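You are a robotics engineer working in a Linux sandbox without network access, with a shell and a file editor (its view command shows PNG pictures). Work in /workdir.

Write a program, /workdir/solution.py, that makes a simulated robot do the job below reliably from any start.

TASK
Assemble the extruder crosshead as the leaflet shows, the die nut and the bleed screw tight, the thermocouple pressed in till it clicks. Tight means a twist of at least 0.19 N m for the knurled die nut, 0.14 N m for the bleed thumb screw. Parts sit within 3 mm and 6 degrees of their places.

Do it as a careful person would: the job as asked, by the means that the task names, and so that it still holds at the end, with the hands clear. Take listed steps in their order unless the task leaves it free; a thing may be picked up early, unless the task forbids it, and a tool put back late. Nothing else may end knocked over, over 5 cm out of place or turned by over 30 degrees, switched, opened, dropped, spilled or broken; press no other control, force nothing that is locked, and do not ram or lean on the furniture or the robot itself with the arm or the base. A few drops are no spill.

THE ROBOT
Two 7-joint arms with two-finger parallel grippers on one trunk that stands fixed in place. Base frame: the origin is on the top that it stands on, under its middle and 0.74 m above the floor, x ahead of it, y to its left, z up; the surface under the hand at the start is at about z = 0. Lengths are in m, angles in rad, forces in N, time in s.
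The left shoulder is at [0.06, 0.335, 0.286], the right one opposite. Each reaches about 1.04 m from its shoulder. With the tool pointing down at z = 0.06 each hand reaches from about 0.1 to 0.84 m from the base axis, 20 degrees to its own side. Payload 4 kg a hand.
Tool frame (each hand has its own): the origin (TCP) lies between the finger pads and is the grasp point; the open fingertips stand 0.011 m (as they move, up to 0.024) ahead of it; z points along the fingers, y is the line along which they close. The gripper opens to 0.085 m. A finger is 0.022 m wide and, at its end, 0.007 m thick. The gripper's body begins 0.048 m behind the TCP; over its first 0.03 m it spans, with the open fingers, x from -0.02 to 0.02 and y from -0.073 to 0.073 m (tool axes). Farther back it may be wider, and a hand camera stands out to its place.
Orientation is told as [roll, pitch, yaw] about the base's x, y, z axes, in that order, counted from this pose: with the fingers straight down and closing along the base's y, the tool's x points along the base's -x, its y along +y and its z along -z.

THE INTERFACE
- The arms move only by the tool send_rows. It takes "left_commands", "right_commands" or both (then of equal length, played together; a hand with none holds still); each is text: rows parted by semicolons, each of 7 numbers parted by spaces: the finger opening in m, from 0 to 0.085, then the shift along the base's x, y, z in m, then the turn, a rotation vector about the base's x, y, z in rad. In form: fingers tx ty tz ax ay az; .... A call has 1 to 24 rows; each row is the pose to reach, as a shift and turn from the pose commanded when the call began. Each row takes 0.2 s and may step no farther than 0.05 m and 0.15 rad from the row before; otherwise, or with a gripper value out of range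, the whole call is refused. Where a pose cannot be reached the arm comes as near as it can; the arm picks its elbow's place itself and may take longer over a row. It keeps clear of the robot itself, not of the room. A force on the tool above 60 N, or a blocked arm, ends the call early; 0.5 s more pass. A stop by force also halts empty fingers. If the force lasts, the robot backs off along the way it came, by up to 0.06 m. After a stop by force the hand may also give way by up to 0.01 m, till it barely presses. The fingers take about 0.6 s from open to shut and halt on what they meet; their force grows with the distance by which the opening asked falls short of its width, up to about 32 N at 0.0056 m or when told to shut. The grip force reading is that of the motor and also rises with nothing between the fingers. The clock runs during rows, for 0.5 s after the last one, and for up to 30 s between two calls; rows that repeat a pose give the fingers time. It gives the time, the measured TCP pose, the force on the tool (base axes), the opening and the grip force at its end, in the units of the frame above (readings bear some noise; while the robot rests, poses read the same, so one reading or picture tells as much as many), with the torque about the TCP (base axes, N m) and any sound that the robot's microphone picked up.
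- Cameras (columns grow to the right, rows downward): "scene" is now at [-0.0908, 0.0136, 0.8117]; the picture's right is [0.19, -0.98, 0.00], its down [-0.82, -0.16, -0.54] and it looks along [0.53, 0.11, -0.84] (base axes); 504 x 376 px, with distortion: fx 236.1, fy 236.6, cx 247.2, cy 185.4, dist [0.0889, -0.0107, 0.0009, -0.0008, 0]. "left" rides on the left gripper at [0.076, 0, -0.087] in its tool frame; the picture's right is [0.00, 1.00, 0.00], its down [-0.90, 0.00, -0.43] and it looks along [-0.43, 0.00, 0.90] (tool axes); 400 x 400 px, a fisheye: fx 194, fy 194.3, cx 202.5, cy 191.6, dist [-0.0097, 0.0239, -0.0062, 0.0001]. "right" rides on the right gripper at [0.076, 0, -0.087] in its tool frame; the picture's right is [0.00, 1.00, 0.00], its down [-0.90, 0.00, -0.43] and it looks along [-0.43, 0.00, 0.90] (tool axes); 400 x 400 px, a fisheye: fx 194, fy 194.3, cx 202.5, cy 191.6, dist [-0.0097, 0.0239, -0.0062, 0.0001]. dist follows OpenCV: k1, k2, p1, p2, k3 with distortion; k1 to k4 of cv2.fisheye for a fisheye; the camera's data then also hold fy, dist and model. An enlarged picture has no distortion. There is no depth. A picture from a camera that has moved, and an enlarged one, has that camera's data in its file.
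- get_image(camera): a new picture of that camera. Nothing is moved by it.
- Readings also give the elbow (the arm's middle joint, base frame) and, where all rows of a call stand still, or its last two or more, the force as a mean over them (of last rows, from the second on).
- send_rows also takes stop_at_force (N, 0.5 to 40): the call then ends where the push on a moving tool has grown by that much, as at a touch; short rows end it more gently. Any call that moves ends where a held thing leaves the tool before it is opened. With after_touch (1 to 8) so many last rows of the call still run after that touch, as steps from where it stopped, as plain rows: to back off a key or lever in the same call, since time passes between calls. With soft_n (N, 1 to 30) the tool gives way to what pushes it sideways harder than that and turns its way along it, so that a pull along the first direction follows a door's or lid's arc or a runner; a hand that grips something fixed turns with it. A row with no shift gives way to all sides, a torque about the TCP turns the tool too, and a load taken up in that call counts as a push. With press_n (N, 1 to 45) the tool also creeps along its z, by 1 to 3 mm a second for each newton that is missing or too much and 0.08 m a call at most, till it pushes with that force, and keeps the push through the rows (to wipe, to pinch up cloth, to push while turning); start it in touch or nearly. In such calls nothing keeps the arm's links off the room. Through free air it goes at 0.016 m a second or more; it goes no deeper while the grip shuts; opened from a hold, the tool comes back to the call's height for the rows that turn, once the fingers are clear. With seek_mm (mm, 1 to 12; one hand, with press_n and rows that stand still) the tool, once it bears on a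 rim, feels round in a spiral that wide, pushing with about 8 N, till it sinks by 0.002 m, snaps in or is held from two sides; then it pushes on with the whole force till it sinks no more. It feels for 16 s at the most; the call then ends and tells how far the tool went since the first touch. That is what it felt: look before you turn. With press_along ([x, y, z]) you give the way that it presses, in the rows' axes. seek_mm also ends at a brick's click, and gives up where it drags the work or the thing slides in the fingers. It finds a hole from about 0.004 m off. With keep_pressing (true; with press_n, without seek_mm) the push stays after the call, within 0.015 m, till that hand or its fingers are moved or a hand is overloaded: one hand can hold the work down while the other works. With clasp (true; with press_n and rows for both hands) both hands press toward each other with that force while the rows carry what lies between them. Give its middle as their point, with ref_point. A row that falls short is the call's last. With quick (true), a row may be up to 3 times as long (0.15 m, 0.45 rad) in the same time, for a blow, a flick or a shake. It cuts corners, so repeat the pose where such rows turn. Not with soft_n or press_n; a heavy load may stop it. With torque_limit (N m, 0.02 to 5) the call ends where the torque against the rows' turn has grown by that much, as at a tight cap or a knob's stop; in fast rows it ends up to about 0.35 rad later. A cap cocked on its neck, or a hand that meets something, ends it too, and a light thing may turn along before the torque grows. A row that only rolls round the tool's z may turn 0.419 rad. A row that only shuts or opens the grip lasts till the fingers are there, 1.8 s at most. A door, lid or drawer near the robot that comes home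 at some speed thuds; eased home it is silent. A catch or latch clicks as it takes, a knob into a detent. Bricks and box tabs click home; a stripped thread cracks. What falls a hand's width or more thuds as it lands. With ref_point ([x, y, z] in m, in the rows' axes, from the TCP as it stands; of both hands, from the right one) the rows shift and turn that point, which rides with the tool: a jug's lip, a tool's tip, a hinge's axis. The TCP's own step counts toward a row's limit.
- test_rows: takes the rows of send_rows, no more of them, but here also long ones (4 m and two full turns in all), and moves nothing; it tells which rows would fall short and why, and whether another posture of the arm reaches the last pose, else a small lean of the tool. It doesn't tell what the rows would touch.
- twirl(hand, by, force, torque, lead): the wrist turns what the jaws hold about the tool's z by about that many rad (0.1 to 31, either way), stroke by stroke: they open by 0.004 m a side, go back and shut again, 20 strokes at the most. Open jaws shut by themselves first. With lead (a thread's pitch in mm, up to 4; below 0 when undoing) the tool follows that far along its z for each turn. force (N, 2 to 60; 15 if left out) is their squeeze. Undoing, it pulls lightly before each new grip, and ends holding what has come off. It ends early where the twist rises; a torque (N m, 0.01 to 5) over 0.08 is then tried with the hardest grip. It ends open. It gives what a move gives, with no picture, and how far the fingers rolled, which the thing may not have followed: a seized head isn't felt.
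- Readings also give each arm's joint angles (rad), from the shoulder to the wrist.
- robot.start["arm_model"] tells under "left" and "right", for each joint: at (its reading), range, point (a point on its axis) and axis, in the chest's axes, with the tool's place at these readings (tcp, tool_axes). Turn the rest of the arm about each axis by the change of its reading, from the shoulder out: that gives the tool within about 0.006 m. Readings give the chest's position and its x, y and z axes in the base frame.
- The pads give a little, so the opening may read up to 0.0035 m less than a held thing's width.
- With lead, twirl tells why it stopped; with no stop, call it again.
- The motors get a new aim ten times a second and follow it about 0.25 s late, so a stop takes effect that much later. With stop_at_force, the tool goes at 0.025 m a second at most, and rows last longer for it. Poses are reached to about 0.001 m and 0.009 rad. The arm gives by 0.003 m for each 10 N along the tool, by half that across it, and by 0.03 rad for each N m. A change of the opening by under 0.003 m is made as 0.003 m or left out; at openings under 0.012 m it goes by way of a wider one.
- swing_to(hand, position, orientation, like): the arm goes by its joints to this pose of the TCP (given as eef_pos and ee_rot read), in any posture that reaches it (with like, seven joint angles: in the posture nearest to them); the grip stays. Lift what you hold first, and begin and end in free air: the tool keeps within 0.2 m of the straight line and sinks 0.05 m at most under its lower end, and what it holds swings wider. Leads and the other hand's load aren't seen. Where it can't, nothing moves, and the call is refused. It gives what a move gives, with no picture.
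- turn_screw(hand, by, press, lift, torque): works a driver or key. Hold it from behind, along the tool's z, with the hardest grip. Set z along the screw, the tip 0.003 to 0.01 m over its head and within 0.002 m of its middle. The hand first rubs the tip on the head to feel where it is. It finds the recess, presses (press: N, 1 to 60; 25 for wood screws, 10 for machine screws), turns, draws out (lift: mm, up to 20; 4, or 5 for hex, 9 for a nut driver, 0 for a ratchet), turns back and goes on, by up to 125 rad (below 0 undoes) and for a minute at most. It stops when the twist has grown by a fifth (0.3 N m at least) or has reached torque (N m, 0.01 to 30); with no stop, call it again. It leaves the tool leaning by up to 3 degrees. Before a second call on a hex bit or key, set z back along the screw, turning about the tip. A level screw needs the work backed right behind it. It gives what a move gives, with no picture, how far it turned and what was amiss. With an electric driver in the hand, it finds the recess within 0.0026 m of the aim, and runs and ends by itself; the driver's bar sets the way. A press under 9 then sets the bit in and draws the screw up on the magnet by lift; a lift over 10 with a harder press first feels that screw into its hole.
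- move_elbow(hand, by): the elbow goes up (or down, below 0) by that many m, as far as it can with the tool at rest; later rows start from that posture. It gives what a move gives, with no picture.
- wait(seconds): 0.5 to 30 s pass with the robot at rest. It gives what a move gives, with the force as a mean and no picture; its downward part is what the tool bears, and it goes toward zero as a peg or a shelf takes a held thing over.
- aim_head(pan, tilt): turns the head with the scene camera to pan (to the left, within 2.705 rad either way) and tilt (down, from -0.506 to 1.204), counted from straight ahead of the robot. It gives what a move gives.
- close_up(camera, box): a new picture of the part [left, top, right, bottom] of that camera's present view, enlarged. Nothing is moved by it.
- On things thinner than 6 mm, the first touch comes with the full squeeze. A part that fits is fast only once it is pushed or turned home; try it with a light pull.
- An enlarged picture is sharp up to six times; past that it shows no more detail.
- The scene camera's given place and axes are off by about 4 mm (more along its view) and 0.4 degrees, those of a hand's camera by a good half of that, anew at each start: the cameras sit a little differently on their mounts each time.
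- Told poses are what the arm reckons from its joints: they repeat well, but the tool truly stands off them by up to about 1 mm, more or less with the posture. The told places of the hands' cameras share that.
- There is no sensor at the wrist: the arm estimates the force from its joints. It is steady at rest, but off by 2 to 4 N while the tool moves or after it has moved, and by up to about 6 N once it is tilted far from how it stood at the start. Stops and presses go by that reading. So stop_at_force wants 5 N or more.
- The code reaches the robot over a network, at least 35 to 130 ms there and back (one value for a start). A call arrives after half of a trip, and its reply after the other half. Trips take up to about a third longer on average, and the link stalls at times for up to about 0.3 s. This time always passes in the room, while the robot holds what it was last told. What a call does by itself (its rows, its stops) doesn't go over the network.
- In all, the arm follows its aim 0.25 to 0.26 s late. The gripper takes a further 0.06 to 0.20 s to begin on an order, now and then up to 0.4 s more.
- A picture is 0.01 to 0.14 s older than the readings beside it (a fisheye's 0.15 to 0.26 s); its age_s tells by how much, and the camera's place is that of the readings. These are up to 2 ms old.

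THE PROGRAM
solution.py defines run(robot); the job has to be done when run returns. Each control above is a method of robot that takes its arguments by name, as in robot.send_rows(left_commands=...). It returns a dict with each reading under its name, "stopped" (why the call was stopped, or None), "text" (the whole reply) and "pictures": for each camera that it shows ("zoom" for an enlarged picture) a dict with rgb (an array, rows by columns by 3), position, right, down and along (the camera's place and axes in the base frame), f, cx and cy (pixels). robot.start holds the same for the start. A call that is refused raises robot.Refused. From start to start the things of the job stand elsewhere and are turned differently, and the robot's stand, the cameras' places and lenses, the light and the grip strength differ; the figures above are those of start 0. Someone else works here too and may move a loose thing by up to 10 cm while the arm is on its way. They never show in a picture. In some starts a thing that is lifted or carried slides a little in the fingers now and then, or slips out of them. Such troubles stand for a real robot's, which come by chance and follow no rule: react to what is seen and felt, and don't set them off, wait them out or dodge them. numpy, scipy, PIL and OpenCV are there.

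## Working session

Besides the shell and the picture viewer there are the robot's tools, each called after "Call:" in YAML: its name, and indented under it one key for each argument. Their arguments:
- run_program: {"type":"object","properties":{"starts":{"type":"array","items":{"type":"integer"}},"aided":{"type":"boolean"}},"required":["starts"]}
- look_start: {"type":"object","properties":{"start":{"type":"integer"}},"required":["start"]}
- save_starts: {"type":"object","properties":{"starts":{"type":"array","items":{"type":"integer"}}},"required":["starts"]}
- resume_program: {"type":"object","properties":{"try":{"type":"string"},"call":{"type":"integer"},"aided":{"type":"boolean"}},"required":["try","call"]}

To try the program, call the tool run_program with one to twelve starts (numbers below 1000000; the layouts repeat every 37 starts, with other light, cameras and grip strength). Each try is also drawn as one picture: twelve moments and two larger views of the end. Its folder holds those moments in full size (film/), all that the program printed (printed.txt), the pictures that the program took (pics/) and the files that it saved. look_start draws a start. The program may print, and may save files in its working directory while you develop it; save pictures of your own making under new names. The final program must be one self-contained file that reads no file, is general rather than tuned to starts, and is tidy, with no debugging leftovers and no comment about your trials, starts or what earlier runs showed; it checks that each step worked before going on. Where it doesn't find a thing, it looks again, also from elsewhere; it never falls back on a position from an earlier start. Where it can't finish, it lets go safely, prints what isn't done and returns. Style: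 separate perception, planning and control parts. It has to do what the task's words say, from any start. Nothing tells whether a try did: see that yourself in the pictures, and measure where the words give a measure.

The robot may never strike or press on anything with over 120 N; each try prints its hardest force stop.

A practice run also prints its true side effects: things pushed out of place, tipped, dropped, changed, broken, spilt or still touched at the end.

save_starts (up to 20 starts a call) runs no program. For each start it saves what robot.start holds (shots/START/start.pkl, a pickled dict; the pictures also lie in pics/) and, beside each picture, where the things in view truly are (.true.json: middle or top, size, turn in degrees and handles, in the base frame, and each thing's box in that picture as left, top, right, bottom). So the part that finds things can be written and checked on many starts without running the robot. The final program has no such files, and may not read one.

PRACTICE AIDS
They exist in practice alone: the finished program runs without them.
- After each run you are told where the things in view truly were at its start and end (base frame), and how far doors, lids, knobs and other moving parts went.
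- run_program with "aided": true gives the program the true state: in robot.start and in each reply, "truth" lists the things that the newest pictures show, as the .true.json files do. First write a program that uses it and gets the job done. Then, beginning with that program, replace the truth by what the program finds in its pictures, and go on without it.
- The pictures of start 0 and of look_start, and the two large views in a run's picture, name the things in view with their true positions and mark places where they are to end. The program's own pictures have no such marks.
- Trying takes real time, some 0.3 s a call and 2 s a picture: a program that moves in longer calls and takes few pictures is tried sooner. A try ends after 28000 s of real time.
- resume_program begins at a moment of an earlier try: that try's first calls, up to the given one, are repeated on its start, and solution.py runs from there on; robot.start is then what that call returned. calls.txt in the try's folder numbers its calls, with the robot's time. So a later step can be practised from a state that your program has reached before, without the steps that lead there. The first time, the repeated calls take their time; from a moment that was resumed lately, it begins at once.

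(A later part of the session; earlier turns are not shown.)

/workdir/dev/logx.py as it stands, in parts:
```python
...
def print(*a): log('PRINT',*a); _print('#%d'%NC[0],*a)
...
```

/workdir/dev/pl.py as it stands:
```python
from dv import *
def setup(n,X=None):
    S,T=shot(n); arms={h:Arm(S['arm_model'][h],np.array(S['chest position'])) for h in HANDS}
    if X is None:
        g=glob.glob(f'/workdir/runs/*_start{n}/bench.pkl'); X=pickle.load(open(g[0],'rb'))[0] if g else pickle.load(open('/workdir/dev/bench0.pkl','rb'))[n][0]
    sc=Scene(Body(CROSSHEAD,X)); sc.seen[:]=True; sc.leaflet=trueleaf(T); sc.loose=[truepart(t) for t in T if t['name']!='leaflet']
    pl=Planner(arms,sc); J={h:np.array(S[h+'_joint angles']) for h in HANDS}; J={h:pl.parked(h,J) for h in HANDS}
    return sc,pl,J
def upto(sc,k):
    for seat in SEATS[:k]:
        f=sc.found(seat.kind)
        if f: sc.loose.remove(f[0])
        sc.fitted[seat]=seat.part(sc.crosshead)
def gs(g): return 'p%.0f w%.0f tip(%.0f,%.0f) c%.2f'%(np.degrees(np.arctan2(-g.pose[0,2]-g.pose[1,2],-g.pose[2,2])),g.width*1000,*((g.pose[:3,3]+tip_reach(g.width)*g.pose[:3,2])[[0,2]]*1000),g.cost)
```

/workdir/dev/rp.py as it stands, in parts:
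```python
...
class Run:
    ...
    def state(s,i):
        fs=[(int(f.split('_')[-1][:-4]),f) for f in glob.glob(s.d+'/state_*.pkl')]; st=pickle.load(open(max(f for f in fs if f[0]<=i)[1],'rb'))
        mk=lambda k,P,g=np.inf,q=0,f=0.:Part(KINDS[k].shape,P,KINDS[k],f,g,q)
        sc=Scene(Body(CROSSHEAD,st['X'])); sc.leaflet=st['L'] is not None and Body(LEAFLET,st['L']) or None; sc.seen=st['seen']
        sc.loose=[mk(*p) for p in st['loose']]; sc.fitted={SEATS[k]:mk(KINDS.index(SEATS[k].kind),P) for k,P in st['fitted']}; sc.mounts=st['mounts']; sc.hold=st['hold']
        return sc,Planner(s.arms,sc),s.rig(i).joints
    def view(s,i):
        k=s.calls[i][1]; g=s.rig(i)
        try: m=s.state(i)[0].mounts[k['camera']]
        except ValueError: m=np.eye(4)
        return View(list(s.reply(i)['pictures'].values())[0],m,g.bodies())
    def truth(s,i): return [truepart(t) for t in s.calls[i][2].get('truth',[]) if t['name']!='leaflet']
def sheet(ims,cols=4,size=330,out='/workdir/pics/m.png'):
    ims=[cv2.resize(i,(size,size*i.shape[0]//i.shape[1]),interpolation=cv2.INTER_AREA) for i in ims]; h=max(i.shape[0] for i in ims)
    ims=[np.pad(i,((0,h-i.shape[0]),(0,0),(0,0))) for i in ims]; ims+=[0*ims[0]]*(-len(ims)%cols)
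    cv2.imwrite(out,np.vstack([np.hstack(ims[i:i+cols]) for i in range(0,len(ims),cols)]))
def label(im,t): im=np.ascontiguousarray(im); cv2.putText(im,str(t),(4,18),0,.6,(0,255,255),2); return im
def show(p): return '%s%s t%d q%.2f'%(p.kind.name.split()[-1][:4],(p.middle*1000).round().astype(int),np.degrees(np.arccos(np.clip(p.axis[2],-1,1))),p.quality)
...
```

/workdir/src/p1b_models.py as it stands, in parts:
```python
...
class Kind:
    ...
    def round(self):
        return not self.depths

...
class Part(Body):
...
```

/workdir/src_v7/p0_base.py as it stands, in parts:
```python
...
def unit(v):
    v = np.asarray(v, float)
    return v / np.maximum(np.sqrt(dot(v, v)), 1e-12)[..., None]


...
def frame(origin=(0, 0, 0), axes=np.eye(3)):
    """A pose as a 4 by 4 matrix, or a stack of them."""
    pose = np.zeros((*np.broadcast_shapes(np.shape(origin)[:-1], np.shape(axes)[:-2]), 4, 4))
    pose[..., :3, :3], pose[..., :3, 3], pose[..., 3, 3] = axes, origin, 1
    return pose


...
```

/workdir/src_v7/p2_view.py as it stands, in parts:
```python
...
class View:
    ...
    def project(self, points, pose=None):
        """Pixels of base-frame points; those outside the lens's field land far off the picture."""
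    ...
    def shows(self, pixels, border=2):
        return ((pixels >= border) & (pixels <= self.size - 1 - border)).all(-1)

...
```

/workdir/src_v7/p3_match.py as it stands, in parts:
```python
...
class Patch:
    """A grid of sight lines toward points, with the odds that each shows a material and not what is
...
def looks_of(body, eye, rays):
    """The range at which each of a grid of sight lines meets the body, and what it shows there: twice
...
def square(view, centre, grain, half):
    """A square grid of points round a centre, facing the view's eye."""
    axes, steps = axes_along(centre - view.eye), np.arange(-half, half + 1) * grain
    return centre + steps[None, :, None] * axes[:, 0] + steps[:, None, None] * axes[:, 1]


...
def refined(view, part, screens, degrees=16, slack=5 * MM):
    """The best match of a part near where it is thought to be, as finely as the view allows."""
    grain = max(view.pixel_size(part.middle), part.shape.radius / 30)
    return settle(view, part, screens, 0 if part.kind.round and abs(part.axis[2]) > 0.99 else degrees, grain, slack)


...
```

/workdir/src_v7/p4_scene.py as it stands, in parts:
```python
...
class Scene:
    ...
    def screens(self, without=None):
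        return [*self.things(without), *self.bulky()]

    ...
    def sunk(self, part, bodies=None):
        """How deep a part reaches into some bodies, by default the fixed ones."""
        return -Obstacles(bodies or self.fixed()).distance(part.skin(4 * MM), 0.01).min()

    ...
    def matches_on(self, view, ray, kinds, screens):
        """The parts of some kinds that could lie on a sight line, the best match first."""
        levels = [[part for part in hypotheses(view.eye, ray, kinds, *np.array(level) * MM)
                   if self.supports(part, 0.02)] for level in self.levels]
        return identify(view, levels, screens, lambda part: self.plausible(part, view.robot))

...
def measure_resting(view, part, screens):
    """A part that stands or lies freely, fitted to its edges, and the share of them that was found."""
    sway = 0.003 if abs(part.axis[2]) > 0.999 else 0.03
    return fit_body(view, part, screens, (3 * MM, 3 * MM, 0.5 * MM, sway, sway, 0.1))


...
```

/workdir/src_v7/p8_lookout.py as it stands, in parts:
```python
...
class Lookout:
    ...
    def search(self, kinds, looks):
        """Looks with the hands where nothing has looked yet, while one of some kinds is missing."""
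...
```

View /workdir/pics/m.png

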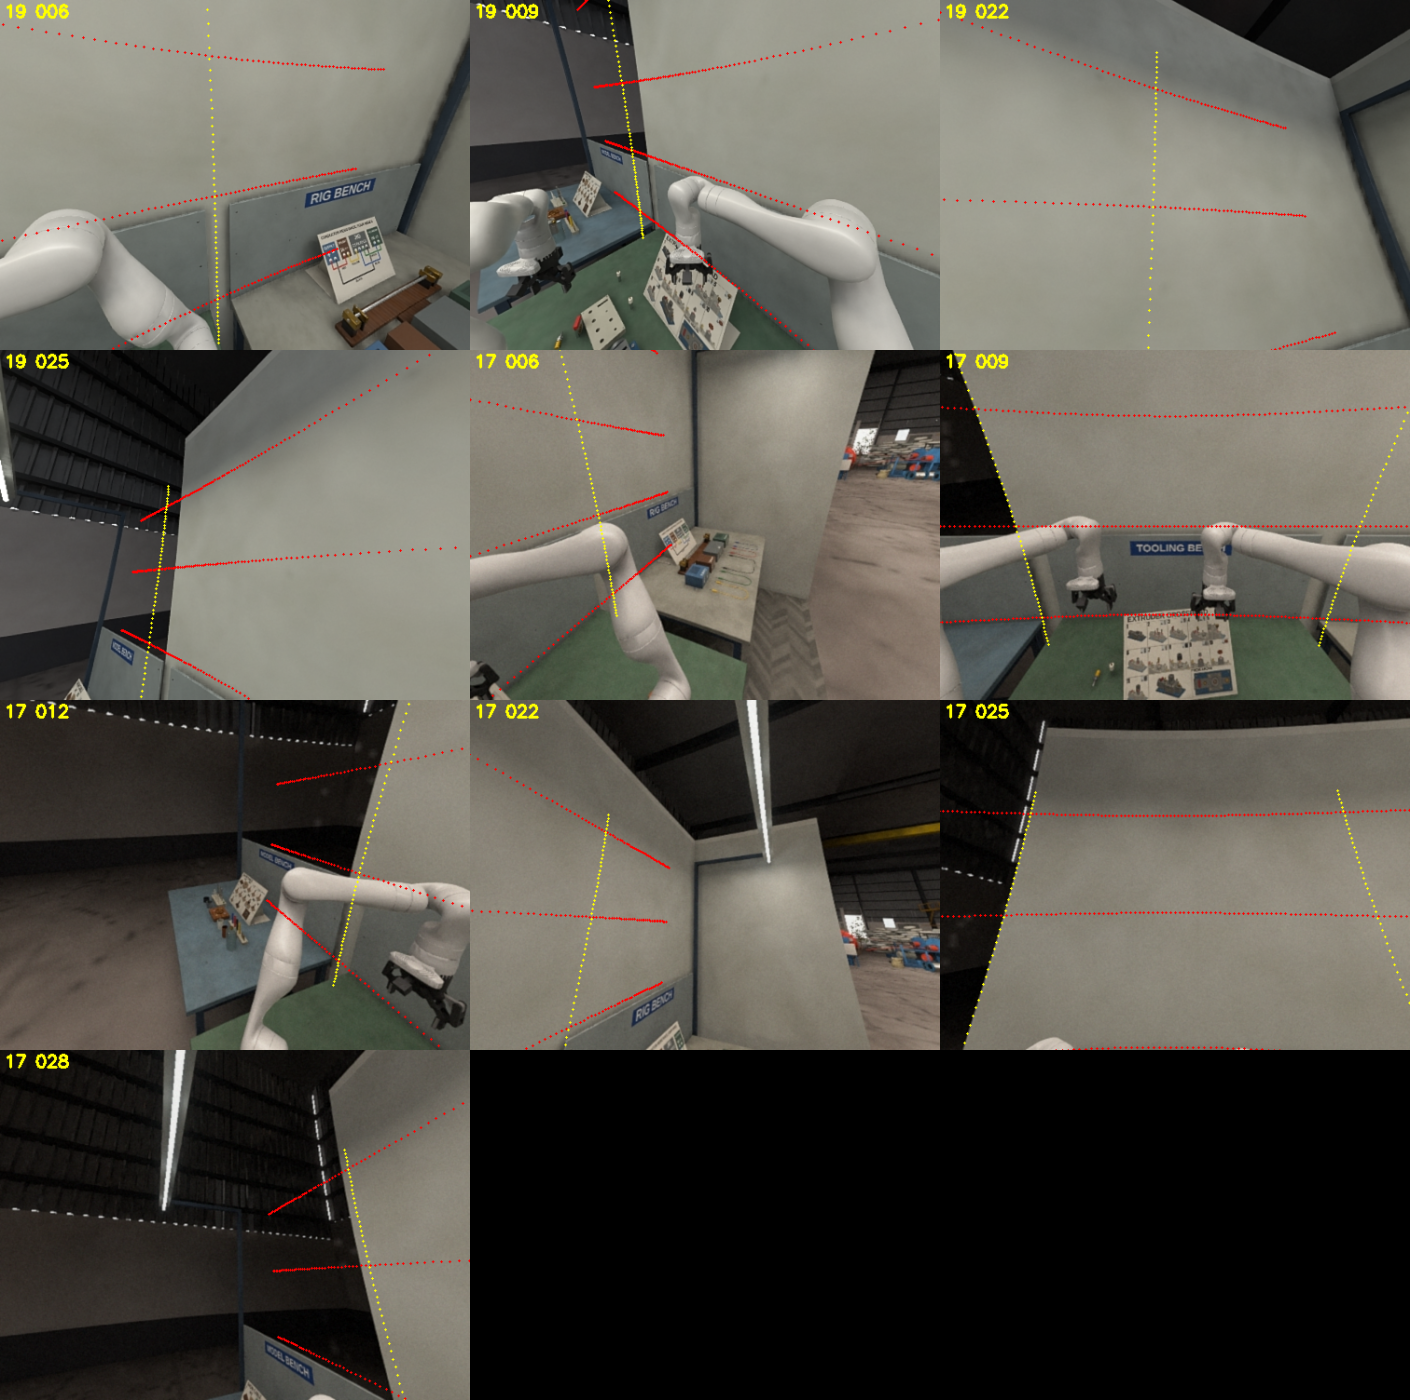

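```bash
cd /workdir/dev; export OMP_NUM_THREADS=1 OPENBLAS_NUM_THREADS=1; sed -n 1,60p ../src/p0_base.py; cat > t98.py <<'E'
from rp import *
# for each "not where/otherwise" print: the last measure and the truth
import re
for d in sorted(glob.glob('/workdir/runs/%s_start*'%sys.argv[1])):
    if d.endswith(('27','19')): continue
    L=open(d+'/log.txt').read().split('\n'); r=None
    for n,l in enumerate(L):
        if l.startswith('PRINT') and re.search('not where|otherwise|no longer|shut to',l):
            r=r or Run(os.path.basename(d)); k=next(k for k in range(n,0,-1) if 'close_up' in L[k]); i=int(L[k].split()[0][1:])
            name=l.split('Fitting the ')[1].split(':')[0]; kind=[K for K in KINDS if K.name==name][0]
            prev=max(j for j in range(i) if r.calls[j][0]=='close_up')
            print(os.path.basename(d),i,l.split(': ')[1][-42:],'|',[x.strip()[13:] for x in L[k+1:n] if 'measure' in x][:1],'| true',[show(p)[:-6] for p in r.truth(i) if p.kind is kind][:1],'before',[show(p)[:-6] for p in r.truth(prev) if p.kind is kind][:1])
E
python3 t98.py 016
```

```text
"""Assemble the extruder crosshead as its leaflet shows.

The file has five parts: models (the shapes of the parts, the bench and the robot), perception
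(finding and measuring those shapes in pictures), planning (grips, postures and clear paths),
control (guarded moves) and the job itself. Lengths are in m unless a name or note says mm.
"""
from collections import defaultdict
from contextlib import contextmanager, suppress
from dataclasses import dataclass, replace
from functools import cached_property, lru_cache
from itertools import chain, islice, product

import cv2
import numpy as np
from scipy.optimize import least_squares
from scipy.spatial.transform import Rotation

MM = 0.001
EX, EY, EZ = np.eye(3)
HANDS = ("left", "right")


def other(hand):
    return HANDS[hand == "left"]


class Trouble(Exception):
    """A step did not work; the message says what was seen or felt."""


class Refusal(Trouble):
    """The robot refused a call."""


class Lost(Trouble):
    """A part was sought all over the bench in vain."""


# ======================================================================================
# Geometry
# ======================================================================================

def dot(a, b):
    return np.einsum("...i,...i", a, b)


def unit(v):
    v = np.asarray(v, float)
    return v / np.maximum(np.sqrt(dot(v, v)), 1e-12)[..., None]


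def turn(axis, angle):
    """Rotation matrix about a unit axis, or a stack of them for an array of angles."""
    x, y, z = axis
    cross = np.array([[0, -z, y], [z, 0, -x], [-y, x, 0]])
    angle = np.asarray(angle, float)[..., None, None]
    return np.eye(3) + np.sin(angle) * cross + (1 - np.cos(angle)) * (cross @ cross)


def frame(origin=(0, 0, 0), axes=np.eye(3)):
016_start20 440 die cup is not where it was thought to be. | ['cup[ 374 -191   17] t0 q2.11 [-9.1  8.1  0. ]/[ 0. -0. -0.] sup 0.02'] | true ['cup[ 351 -149   17] t0'] before ['cup[ 384 -200   17] t0']
016_start22 211 d screw is not where it was thought to be. | ['scre[333 119  15] t0 q2.43 [-9.5 -9.1  0. ]/[ 0. -0. -0.] sup 0.10'] | true ['scre[382 195  16] t176'] before ['scre[343 128  16] t0']
016_start22 218 w lies otherwise than it seemed from afar. | ['scre[384 198  15] t179 q2.31 [-4.5  2.1 31. ]/[ -0. 180.   0.] sup 0.90'] | true ['scre[384 198  16] t180'] before ['scre[384 198  16] t180']
016_start24 369 st ring is not where it was thought to be. | ['ring[  26 -183   18] t90 q0.91 [-0.  -0.1  1.5]/[-0.5  1.  -0. ] sup 0.26'] | true ['ring[  12 -180    5] t0'] before ['ring[  12 -180    5] t0']
016_start24 377 st ring is not where it was thought to be. | ['ring[  17 -183   18] t90 q0.80 [ 0.1  0.1 17. ]/[12.1  0.1  0. ] sup 0.16'] | true ['ring[  12 -180    5] t0'] before ['ring[  12 -180    5] t0']
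016_start24 382 g lies otherwise than it seemed from afar. | ['ring[  11 -182    4] t0 q0.91 [18.  -1.3 -5.2]/[ -9.4 -89.6   9.4] sup 1.00'] | true ['ring[  12 -180    5] t0'] before ['ring[  12 -180    5] t0']
016_start24 385 g lies otherwise than it seemed from afar. | ['ring[  11 -182    4] t0 q0.91 [ 0.5  0.9 -0. ]/[-0.  0.  0.] sup 1.00'] | true ['ring[  12 -180    5] t0'] before ['ring[  12 -180    5] t0']
016_start24 407 t lies otherwise than it seemed from afar. | ['nut[366 122  31] t0 q2.43 [-2.8 -1.  63. ]/[  -0. -180.    0.] sup 0.91'] | true ['nut[365 123  32] t0'] before ['nut[365 123  32] t0']
016_start26 399 the die nut lies otherwise than it seemed. | ['nut[ 431 -332   31] t0 q2.45 [-0.   0.3 63. ]/[  -0. -180.    0.] sup 0.85'] | true ['nut[ 431 -333   32] t0'] before ['nut[ 431 -333   32] t0']
016_start30 152 ocouple is not where it was thought to be. | ['ther[ 44 148   8] t92 q1.49 [-0.  -0.2  0.2]/[ 0.3 -0.   0. ] sup 0.00'] | true ['ther[ 96 225   8] t92'] before ['ther[ 45 147   8] t92']
016_start30 297 e lies otherwise than it seemed from afar. | ['cart[ 88 -73  34] t0 q1.74 [-0.9  1.4 68. ]/[  -0. -180.   -0.] sup 0.81'] | true ['cart[ 86 -75  34] t0'] before ['cart[ 86 -75  34] t0']
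```

```bash
cd /workdir/dev; export OMP_NUM_THREADS=1 OPENBLAS_NUM_THREADS=1; grep -n "ring" ../runs/016_start24/log.txt | cut -c1-330 | head -30; awk '/===== thrust/,/  #390 /' ../runs/016_start24/log.txt | grep close_up | cut -c1-40 | tr '\n' ' '
```

```text
37:    update 10.4s - [] + ['scre[136 -25  16] t0 q2.45', 'nut[363 123  32] t180 q2.43', 'heat[133 -78  33] t0 q2.18', 'heat[319 208  33] t0 q2.08', 'ring[  20 -181   18] t90 q0.91', 'ther[377 214   8] t92 q1.41', 'slid[124 226  37] t0 q1.86', 'tip[209 141  20] t0 q2.29']
47:    update 2.0s - [] + ['ring[   1 -177   18] t90 q0.80']
604:===== thrust ring #363 cpu 127s mem 214MB
605:    leg 1.8s ring[  20 -181   18] t90 q0.91 left pitch 60 w36 lvl 11 lean 30 cost 4.9 to seat
610:    measure 0.2s ring[  24 -183   18] t89 q0.91 [ 0.1 -1.3  5.1]/[-0.1 -0.1  0. ] sup 0.64
614:    measure 0.3s ring[  26 -183   18] t90 q0.91 [-0.  -0.1  1.5]/[-0.5  1.  -0. ] sup 0.26
616:PRINT Fitting the thrust ring: the thrust ring is not where it was thought to be.
617:    leg 0.5s ring[   1 -177   18] t90 q0.80 left pitch 45 w36 lvl -3 lean 47 cost 5.5 to seat
622:    update 3.1s - [] + ['ring[  21 -183   18] t90 q0.91', 'heat[ -99 -372    8] t87 q1.74']
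623:    measure 0.2s ring[   1 -178   18] t90 q0.80 [-0.  -0.2 -0.2]/[-0.1  0.  -0. ] sup 0.05
627:    measure 0.4s ring[  17 -183   18] t90 q0.80 [ 0.1  0.1 17. ]/[12.1  0.1  0. ] sup 0.16
629:PRINT Fitting the thrust ring: the thrust ring is not where it was thought to be.
630:    leg 1.8s ring[  21 -183   18] t90 q0.91 left pitch 45 w36 lvl -3 lean 47 cost 5.8 to seat
635:    update 3.5s - [] + ['ring[   4 -180   18] t90 q2.35']
636:    measure 0.3s ring[  11 -182    4] t0 q0.91 [18.  -1.3 -5.2]/[ -9.4 -89.6   9.4] sup 1.00
637:PRINT Fitting the thrust ring: the thrust ring lies otherwise than it seemed from afar.
638:    leg 1.5s ring[   4 -180   18] t90 q2.35 left pitch 45 w36 lvl -3 lean 45 cost 4.4 to seat
642:    update 1.8s - ['ring[   4 -180   18] t90 q2.35'] + []
643:    measure 0.2s ring[  11 -182    4] t0 q0.91 [ 0.5  0.9 -0. ]/[-0.  0.  0.] sup 1.00
644:PRINT Fitting the thrust ring: the thrust ring lies otherwise than it seemed from afar.
645:    leg 0.8s ring[  11 -182    4] t0 q0.91 left pitch 45 w36 lvl 9 lean 45 cost 4.3 to seat
650:    measure 0.1s ring[  11 -181    4] t0 q0.91 [-0.1  0.1 -0. ]/[0. 0. 0.] sup 1.00
654:    measure 0.2s ring[  12 -181    4] t0 q0.91 [ 0.7  0.3 -0.4]/[-0.   0.   0.1] sup 0.95
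671:    lower 1.0s thrust ring aside 0.0,0.0 [-0.  -0.2 -1.1]
676:    measure_seated 0.1s thrust ring [-0.1 -0.1 -0.3]/[-0.  -0.1  0. ] sup 0.79
  #366 close_up {'camera': 'left', 'box'   #369 close_up {'camera': 'left', 'box'   #374 close_up {'camera': 'left', 'box'   #377 close_up {'camera': 'left', 'box'   #382 close_up {'camera': 'left', 'box'   #385 close_up {'camera': 'left', 'box'   #388 close_up {'camera': 'left', 'box' 
```

```bash
cd /workdir/dev; export OMP_NUM_THREADS=1 OPENBLAS_NUM_THREADS=1; sed -n 34,48p ../runs/016_start24/log.txt | grep close_up | cut -c1-50; cat > t99.py <<'E'
from rp import *
r=Run('016_start24'); T=np.array([.012,-.180,.005]); ims=[]
for i in (30,31,32,33,34,35,36,366,369,374,377,382):
    if r.calls[i][0]!='close_up': continue
    sc,pl,J=r.state(i); v=r.view(i); sc.loose=[p for p in sc.loose if p.kind is not RING]
    if not v.shows(v.project(T)): continue
    ray=unit(T-v.eye); ms=sc.matches_on(v,ray,[RING],sc.screens())
    print(i,'dip %.0f'%np.degrees(np.arcsin(-ray[2])),[(show(m.body)[:-6],round(m.score),'%.2f %.2f'%(m.quality,m.in_sight)) for m in ms])
    flat=Part(RING.shape,frame(T*(1,1,0)),RING); m=refined(v,flat,sc.screens(),0,4*MM); print('      true',show(m.body),round(m.score),round(m.quality,2),round(m.in_sight,2),'%.1f'%(1000*sc.sunk(m.body,v.robot)))
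    ims.append(label(v.rgb[...,::-1],i))
sheet(ims,4)
E
python3 t99.py
```

```text
  #34 close_up {'camera': 'scene', 'box': [186, 15
  #35 close_up {'camera': 'scene', 'box': [199, 11
  #36 close_up {'camera': 'scene', 'box': [272, 14
  #37 close_up {'camera': 'scene', 'box': [114, 14
  #38 close_up {'camera': 'scene', 'box': [117, 20
  #39 close_up {'camera': 'scene', 'box': [254, 21
  #40 close_up {'camera': 'scene', 'box': [276, 95
34 dip 75 [('ring[  13 -182    5] t0', 763, '1.64 0.54'), ('ring[  19 -180   18] t90', 433, '0.90 1.00')]
      true ring[  13 -183    5] t0 q0.00 756 1.63 0.53 -10.0
366 dip 40 [('ring[   7 -180    5] t0', 1437, '1.77 1.00'), ('ring[  25 -183   18] t90', 893, '1.04 1.00')]
      true ring[   6 -181    5] t0 q0.00 1306 1.59 1.0 -10.0
369 dip 33 [('ring[   9 -181    5] t0', 329, '0.43 1.00')]
      true ring[  10 -181    4] t0 q0.00 273 0.35 1.0 -10.0
374 dip 51 [('ring[   7 -179    5] t0', 1847, '2.14 1.00'), ('ring[  21 -184   18] t90', 1565, '1.90 1.00')]
      true ring[   8 -180    5] t0 q0.00 1761 2.02 1.0 -10.0
377 dip 36 [('ring[   9 -181    5] t0', 408, '0.51 1.00')]
      true ring[  10 -181    5] t0 q0.00 327 0.41 1.0 -10.0
382 dip 80 [('ring[  10 -186    5] t0', 1878, '2.38 0.95'), ('ring[  10 -185   18] t90', 1224, '2.37 1.00')]
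      true ring[  10 -184    5] t0 q0.00 1846 2.48 0.9 -10.0
```

View /workdir/pics/m.png

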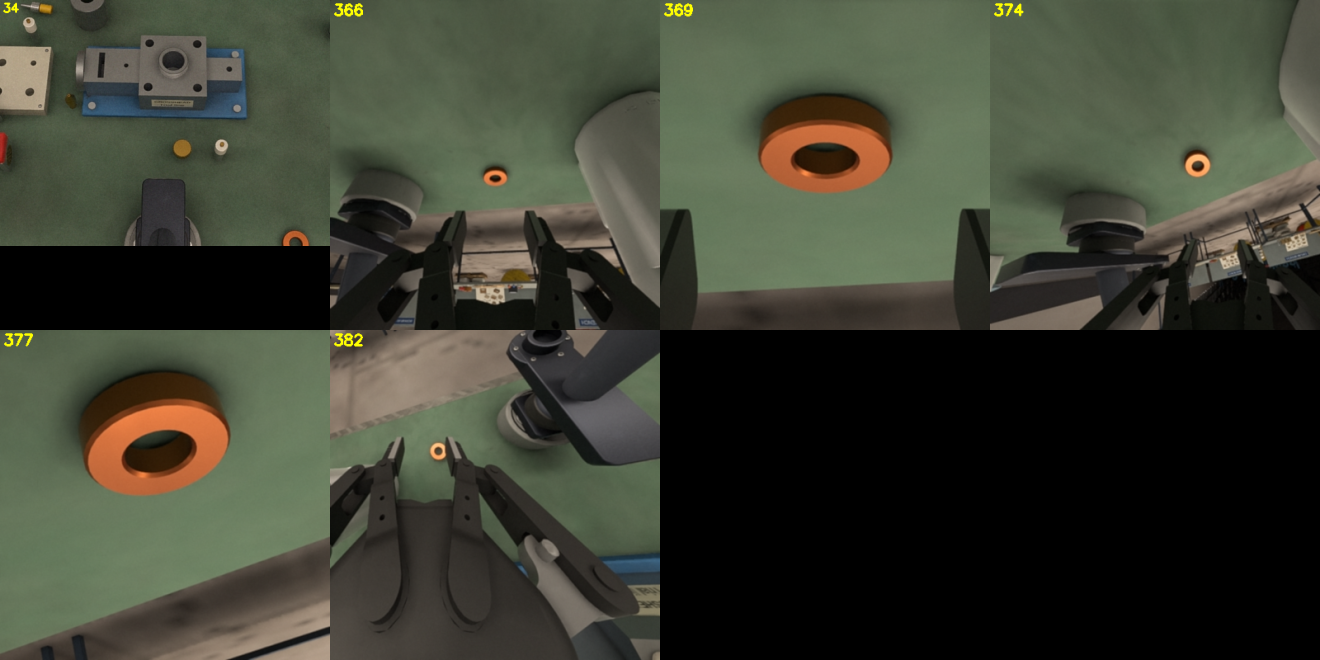

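```bash
cd /workdir/dev; export OMP_NUM_THREADS=1 OPENBLAS_NUM_THREADS=1; sed -n 1,75p ../src/p2_view.py; cat > t100.py <<'E'
from rp import *
# tints by material and look, from hand views of loose parts that fit their edges well
D=defaultdict(list); t0=time.time()
for d in sorted(glob.glob('/workdir/runs/01[56]_start*')):
    if d.endswith('_start19'): continue
    L=open(d+'/log.txt').read().split('\n'); r=Run(os.path.basename(d))
    for n,l in enumerate(L):
        m=re.match(r'\s+measure \S+ (\w+)\[ *(-?\d+) +(-?\d+) +(-?\d+)\] t(\d+) .* sup (\S+)',l)
        if not m or m[1] not in sys.argv[1:]: continue
        i=int(next(L[k] for k in range(n,0,-1) if 'close_up' in L[k]).split()[0][1:])
        T=[p for p in r.truth(i) if p.kind.name.split()[-1][:4]==m[1] and np.linalg.norm(p.middle-np.array([*map(int,m.groups()[1:4])])*MM)<.03]
        if not T: continue
        v=r.view(i); p,s=measure_resting(v,T[0],[])
        if s<0.7: continue
        P=Patch(v,square(v,p.middle,0.7*MM,int(p.shape.radius/.0007)),[]); looks=looks_of(p,v.eye,P.rays)[1]
        for k in np.unique(looks[looks>=0]):
            inner=(cv2.erode(np.uint8(looks==k),np.ones((3,3)))>0)&P.open
            if inner.sum()>10: D[MATERIALS[k//2],k%2].append(P.tints[inner][np.random.default_rng(0).integers(inner.sum(),size=60)])
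for k in sorted(D):
    a=np.vstack(D[k]); q=np.percentile(a,[16,50,84],axis=0); print(k,len(D[k]),'now',TINTS[k[0]][k[1]],'meas',q[1].round(2),((q[2]-q[0])/2).round(2), 'p5/95',np.percentile(a,[5,95],axis=0).round(2).tolist())
pickle.dump(dict(D),open('/tmp/tints.pkl','wb')); print(time.time()-t0)
E
python3 t100.py ring heat slid ther scre cart tip cup die nut
```

```text
# ======================================================================================
# Perception: pictures and edge fitting
# ======================================================================================

def tint(rgb):
    """Brightness, redness and blueness, as logarithms, so that a change of light only shifts them."""
    r, g, b = np.moveaxis(np.log(rgb + 10), -1, 0)
    return np.stack([(r + g + b) / 3, r - g, b - g], -1)


class View:
    """One picture, with its camera's lens and place (`mount` corrects the told place) and the
    robot's bodies as they stood."""

    def __init__(self, picture, mount=np.eye(4), robot=()):
        self.rgb, self.robot = np.asarray(picture["rgb"]), robot
        self.told = frame(picture["position"], np.c_[picture["right"], picture["down"], picture["along"]])
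        self.told[:3, :3] = Rotation.from_matrix(self.told[:3, :3]).as_matrix()
        self.focal = np.array([picture["f"], picture.get("fy", picture["f"])])
        self.centre = np.array([picture["cx"], picture["cy"]])
        self.model, self.dist = picture.get("model"), picture.get("dist")
        self.size = np.array(self.rgb.shape[1::-1])
        self.smooth = cv2.GaussianBlur(self.rgb.astype(np.float32), (0, 0), 0.8)
        self.pose = self.told @ mount

    @cached_property
    def mat(self):
        """The tint of the green bench mat in this picture, which stands for its light."""
        tints = tint(self.smooth[::4, ::4]).reshape(-1, 3)
        green = tints[(tints[:, 1] < -0.04) & (tints[:, 2] < -0.06) & (tints[:, 1:].sum(1) < -0.17)]
        return np.median(green, axis=0) if len(green) > 100 else np.array([4.6, -0.15, -0.19])

    @property
    def eye(self):
        return self.pose[:3, 3]

    def project(self, points, pose=None):
        """Pixels of base-frame points; those outside the lens's field land far off the picture."""
        seen = local(self.pose if pose is None else pose, points)
        aside = np.maximum(np.hypot(seen[..., 0], seen[..., 1]), 1e-12)
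        angle = np.arctan2(aside, seen[..., 2])
        if self.model == "fisheye":
            out = angle * np.polyval([*self.dist[::-1], 1], angle ** 2)
        else:
            out = np.tan(np.minimum(angle, 1.3))
            if self.model == "radial":
                out = out * (1 + self.dist[0] * out ** 2 + self.dist[1] * out ** 4)
        out = np.where(angle < (1.08 if self.model else 1.3), out, 10)
        return seen[..., :2] * (out / aside)[..., None] * self.focal + self.centre

    def shows(self, pixels, border=2):
        return ((pixels >= border) & (pixels <= self.size - 1 - border)).all(-1)

    def pixel_size(self, point):
        return np.linalg.norm(point - self.eye) / self.focal[0]

    def rays(self, step):
        """A grid of sight lines over an enlarged picture, so many pixels apart."""
        pixels = np.stack(np.meshgrid(*(np.arange(2, size - 2, step) for size in self.size)), -1)
        return unit(np.dstack([(pixels - self.centre) / self.focal, np.ones(pixels.shape[:2])]) @ self.pose[:3, :3].T)


def sample(image, pixels):
    """Values of an image at a two-dimensional array of pixel places."""
    return cv2.remap(image, pixels.astype(np.float32), None, cv2.INTER_LINEAR, borderMode=cv2.BORDER_REPLICATE)


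class Outline:
    """The edges of a body that one view can see, and the picture's contrast across them."""

    def __init__(self, view, body, screens, reach):
        grain = view.pixel_size(body.pose[:3, 3])
        points, directions = body.shape.edges(local(body.pose, view.eye), max(4 * grain, 0.8 * MM))
        self.reach = max(2.5, reach / grain)
('black', np.int64(0)) 83 now (-1.29, -0.01, 0.05, 0.35, 0.06, 0.07) meas [-1.12 -0.02  0.02] [0.37 0.05 0.06] p5/95 [[-1.91, -0.09, -0.03], [-0.62, 0.12, 0.19]]
('black', np.int64(1)) 48 now (-0.44, 0.11, 0.18, 0.24, 0.03, 0.05) meas [-0.33  0.12  0.21] [0.23 0.02 0.02] p5/95 [[-0.83, 0.07, 0.14], [-0.09, 0.15, 0.24]]
('brass', np.int64(0)) 200 now (-0.58, 0.2, -0.34, 0.25, 0.08, 0.19) meas [-0.48  0.26 -0.46] [0.41 0.12 0.21] p5/95 [[-1.04, 0.11, -0.72], [0.4, 0.42, -0.05]]
('brass', np.int64(1)) 220 now (0.29, 0.33, -0.41, 0.26, 0.07, 0.13) meas [ 0.62  0.34 -0.39] [0.28 0.08 0.2 ] p5/95 [[-0.06, 0.19, -0.6], [0.82, 0.41, -0.04]]
('ceramic', np.int64(0)) 187 now (0.33, 0.17, 0.07, 0.2, 0.03, 0.03) meas [0.17 0.14 0.04] [0.16 0.03 0.02] p5/95 [[-0.08, 0.09, 0.01], [0.46, 0.18, 0.08]]
('ceramic', np.int64(1)) 182 now (0.64, 0.19, 0.09, 0.15, 0.03, 0.03) meas [0.77 0.19 0.1 ] [0.12 0.01 0.01] p5/95 [[0.53, 0.17, 0.07], [0.93, 0.21, 0.12]]
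('copper', np.int64(0)) 54 now (0.3, 0.46, -0.17, 0.35, 0.17, 0.11) meas [-0.88  0.54 -0.38] [0.26 0.14 0.16] p5/95 [[-1.24, 0.3, -0.62], [-0.37, 0.76, -0.11]]
('copper', np.int64(1)) 71 now (0.3, 0.46, -0.17, 0.35, 0.17, 0.11) meas [ 0.24  0.68 -0.32] [0.43 0.17 0.13] p5/95 [[-0.53, 0.27, -0.43], [0.76, 0.78, -0.04]]
('gunmetal', np.int64(0)) 41 now (-0.57, 0.03, 0.05, 0.17, 0.04, 0.04) meas [-0.55  0.03  0.04] [0.23 0.04 0.03] p5/95 [[-0.83, -0.02, 0.0], [-0.17, 0.13, 0.13]]
('gunmetal', np.int64(1)) 42 now (0.48, 0.17, 0.16, 0.18, 0.03, 0.03) meas [0.46 0.17 0.16] [0.25 0.01 0.01] p5/95 [[0.08, 0.14, 0.13], [0.78, 0.18, 0.17]]
('hole', np.int64(0)) 75 now (-1.21, 0.13, 0.11, 0.59, 0.06, 0.06) meas [-1.27  0.11  0.09] [0.89 0.09 0.08] p5/95 [[-1.88, -0.05, -0.04], [0.41, 0.21, 0.19]]
('hole', np.int64(1)) 47 now (-0.35, 0.18, 0.17, 0.69, 0.06, 0.1) meas [-0.29  0.17  0.16] [0.19 0.02 0.01] p5/95 [[-0.65, 0.14, 0.13], [0.04, 0.19, 0.18]]
('red', np.int64(0)) 50 now (-0.41, 1.1, 0.02, 0.2, 0.25, 0.04) meas [-0.62  1.08 -0.01] [0.14 0.18 0.03] p5/95 [[-0.95, 0.7, -0.07], [-0.23, 1.27, 0.11]]
('red', np.int64(1)) 51 now (0.04, 0.9, 0.08, 0.15, 0.23, 0.04) meas [0.16 0.94 0.11] [0.19 0.15 0.03] p5/95 [[-0.25, 0.75, 0.04], [0.35, 1.36, 0.14]]
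('steel', np.int64(0)) 368 now (-0.33, 0.02, 0.02, 0.18, 0.06, 0.05) meas [-0.36  0.01  0.01] [0.26 0.09 0.06] p5/95 [[-0.61, -0.05, -0.03], [0.32, 0.18, 0.15]]
('steel', np.int64(1)) 149 now (0.58, 0.17, 0.15, 0.2, 0.03, 0.03) meas [0.71 0.17 0.15] [0.28 0.02 0.02] p5/95 [[0.18, 0.13, 0.11], [1.05, 0.19, 0.19]]
('yellow', np.int64(0)) 35 now (0.13, 0.34, -0.3, 0.15, 0.03, 0.07) meas [-0.34  0.36 -0.87] [0.34 0.05 0.32] p5/95 [[-0.88, 0.18, -1.43], [0.18, 0.43, -0.31]]
('yellow', np.int64(1)) 42 now (0.3, 0.33, -0.58, 0.15, 0.05, 0.19) meas [ 0.28  0.39 -0.84] [0.17 0.02 0.24] p5/95 [[-0.06, 0.32, -1.27], [0.51, 0.43, -0.33]]
86.72185611724854
```

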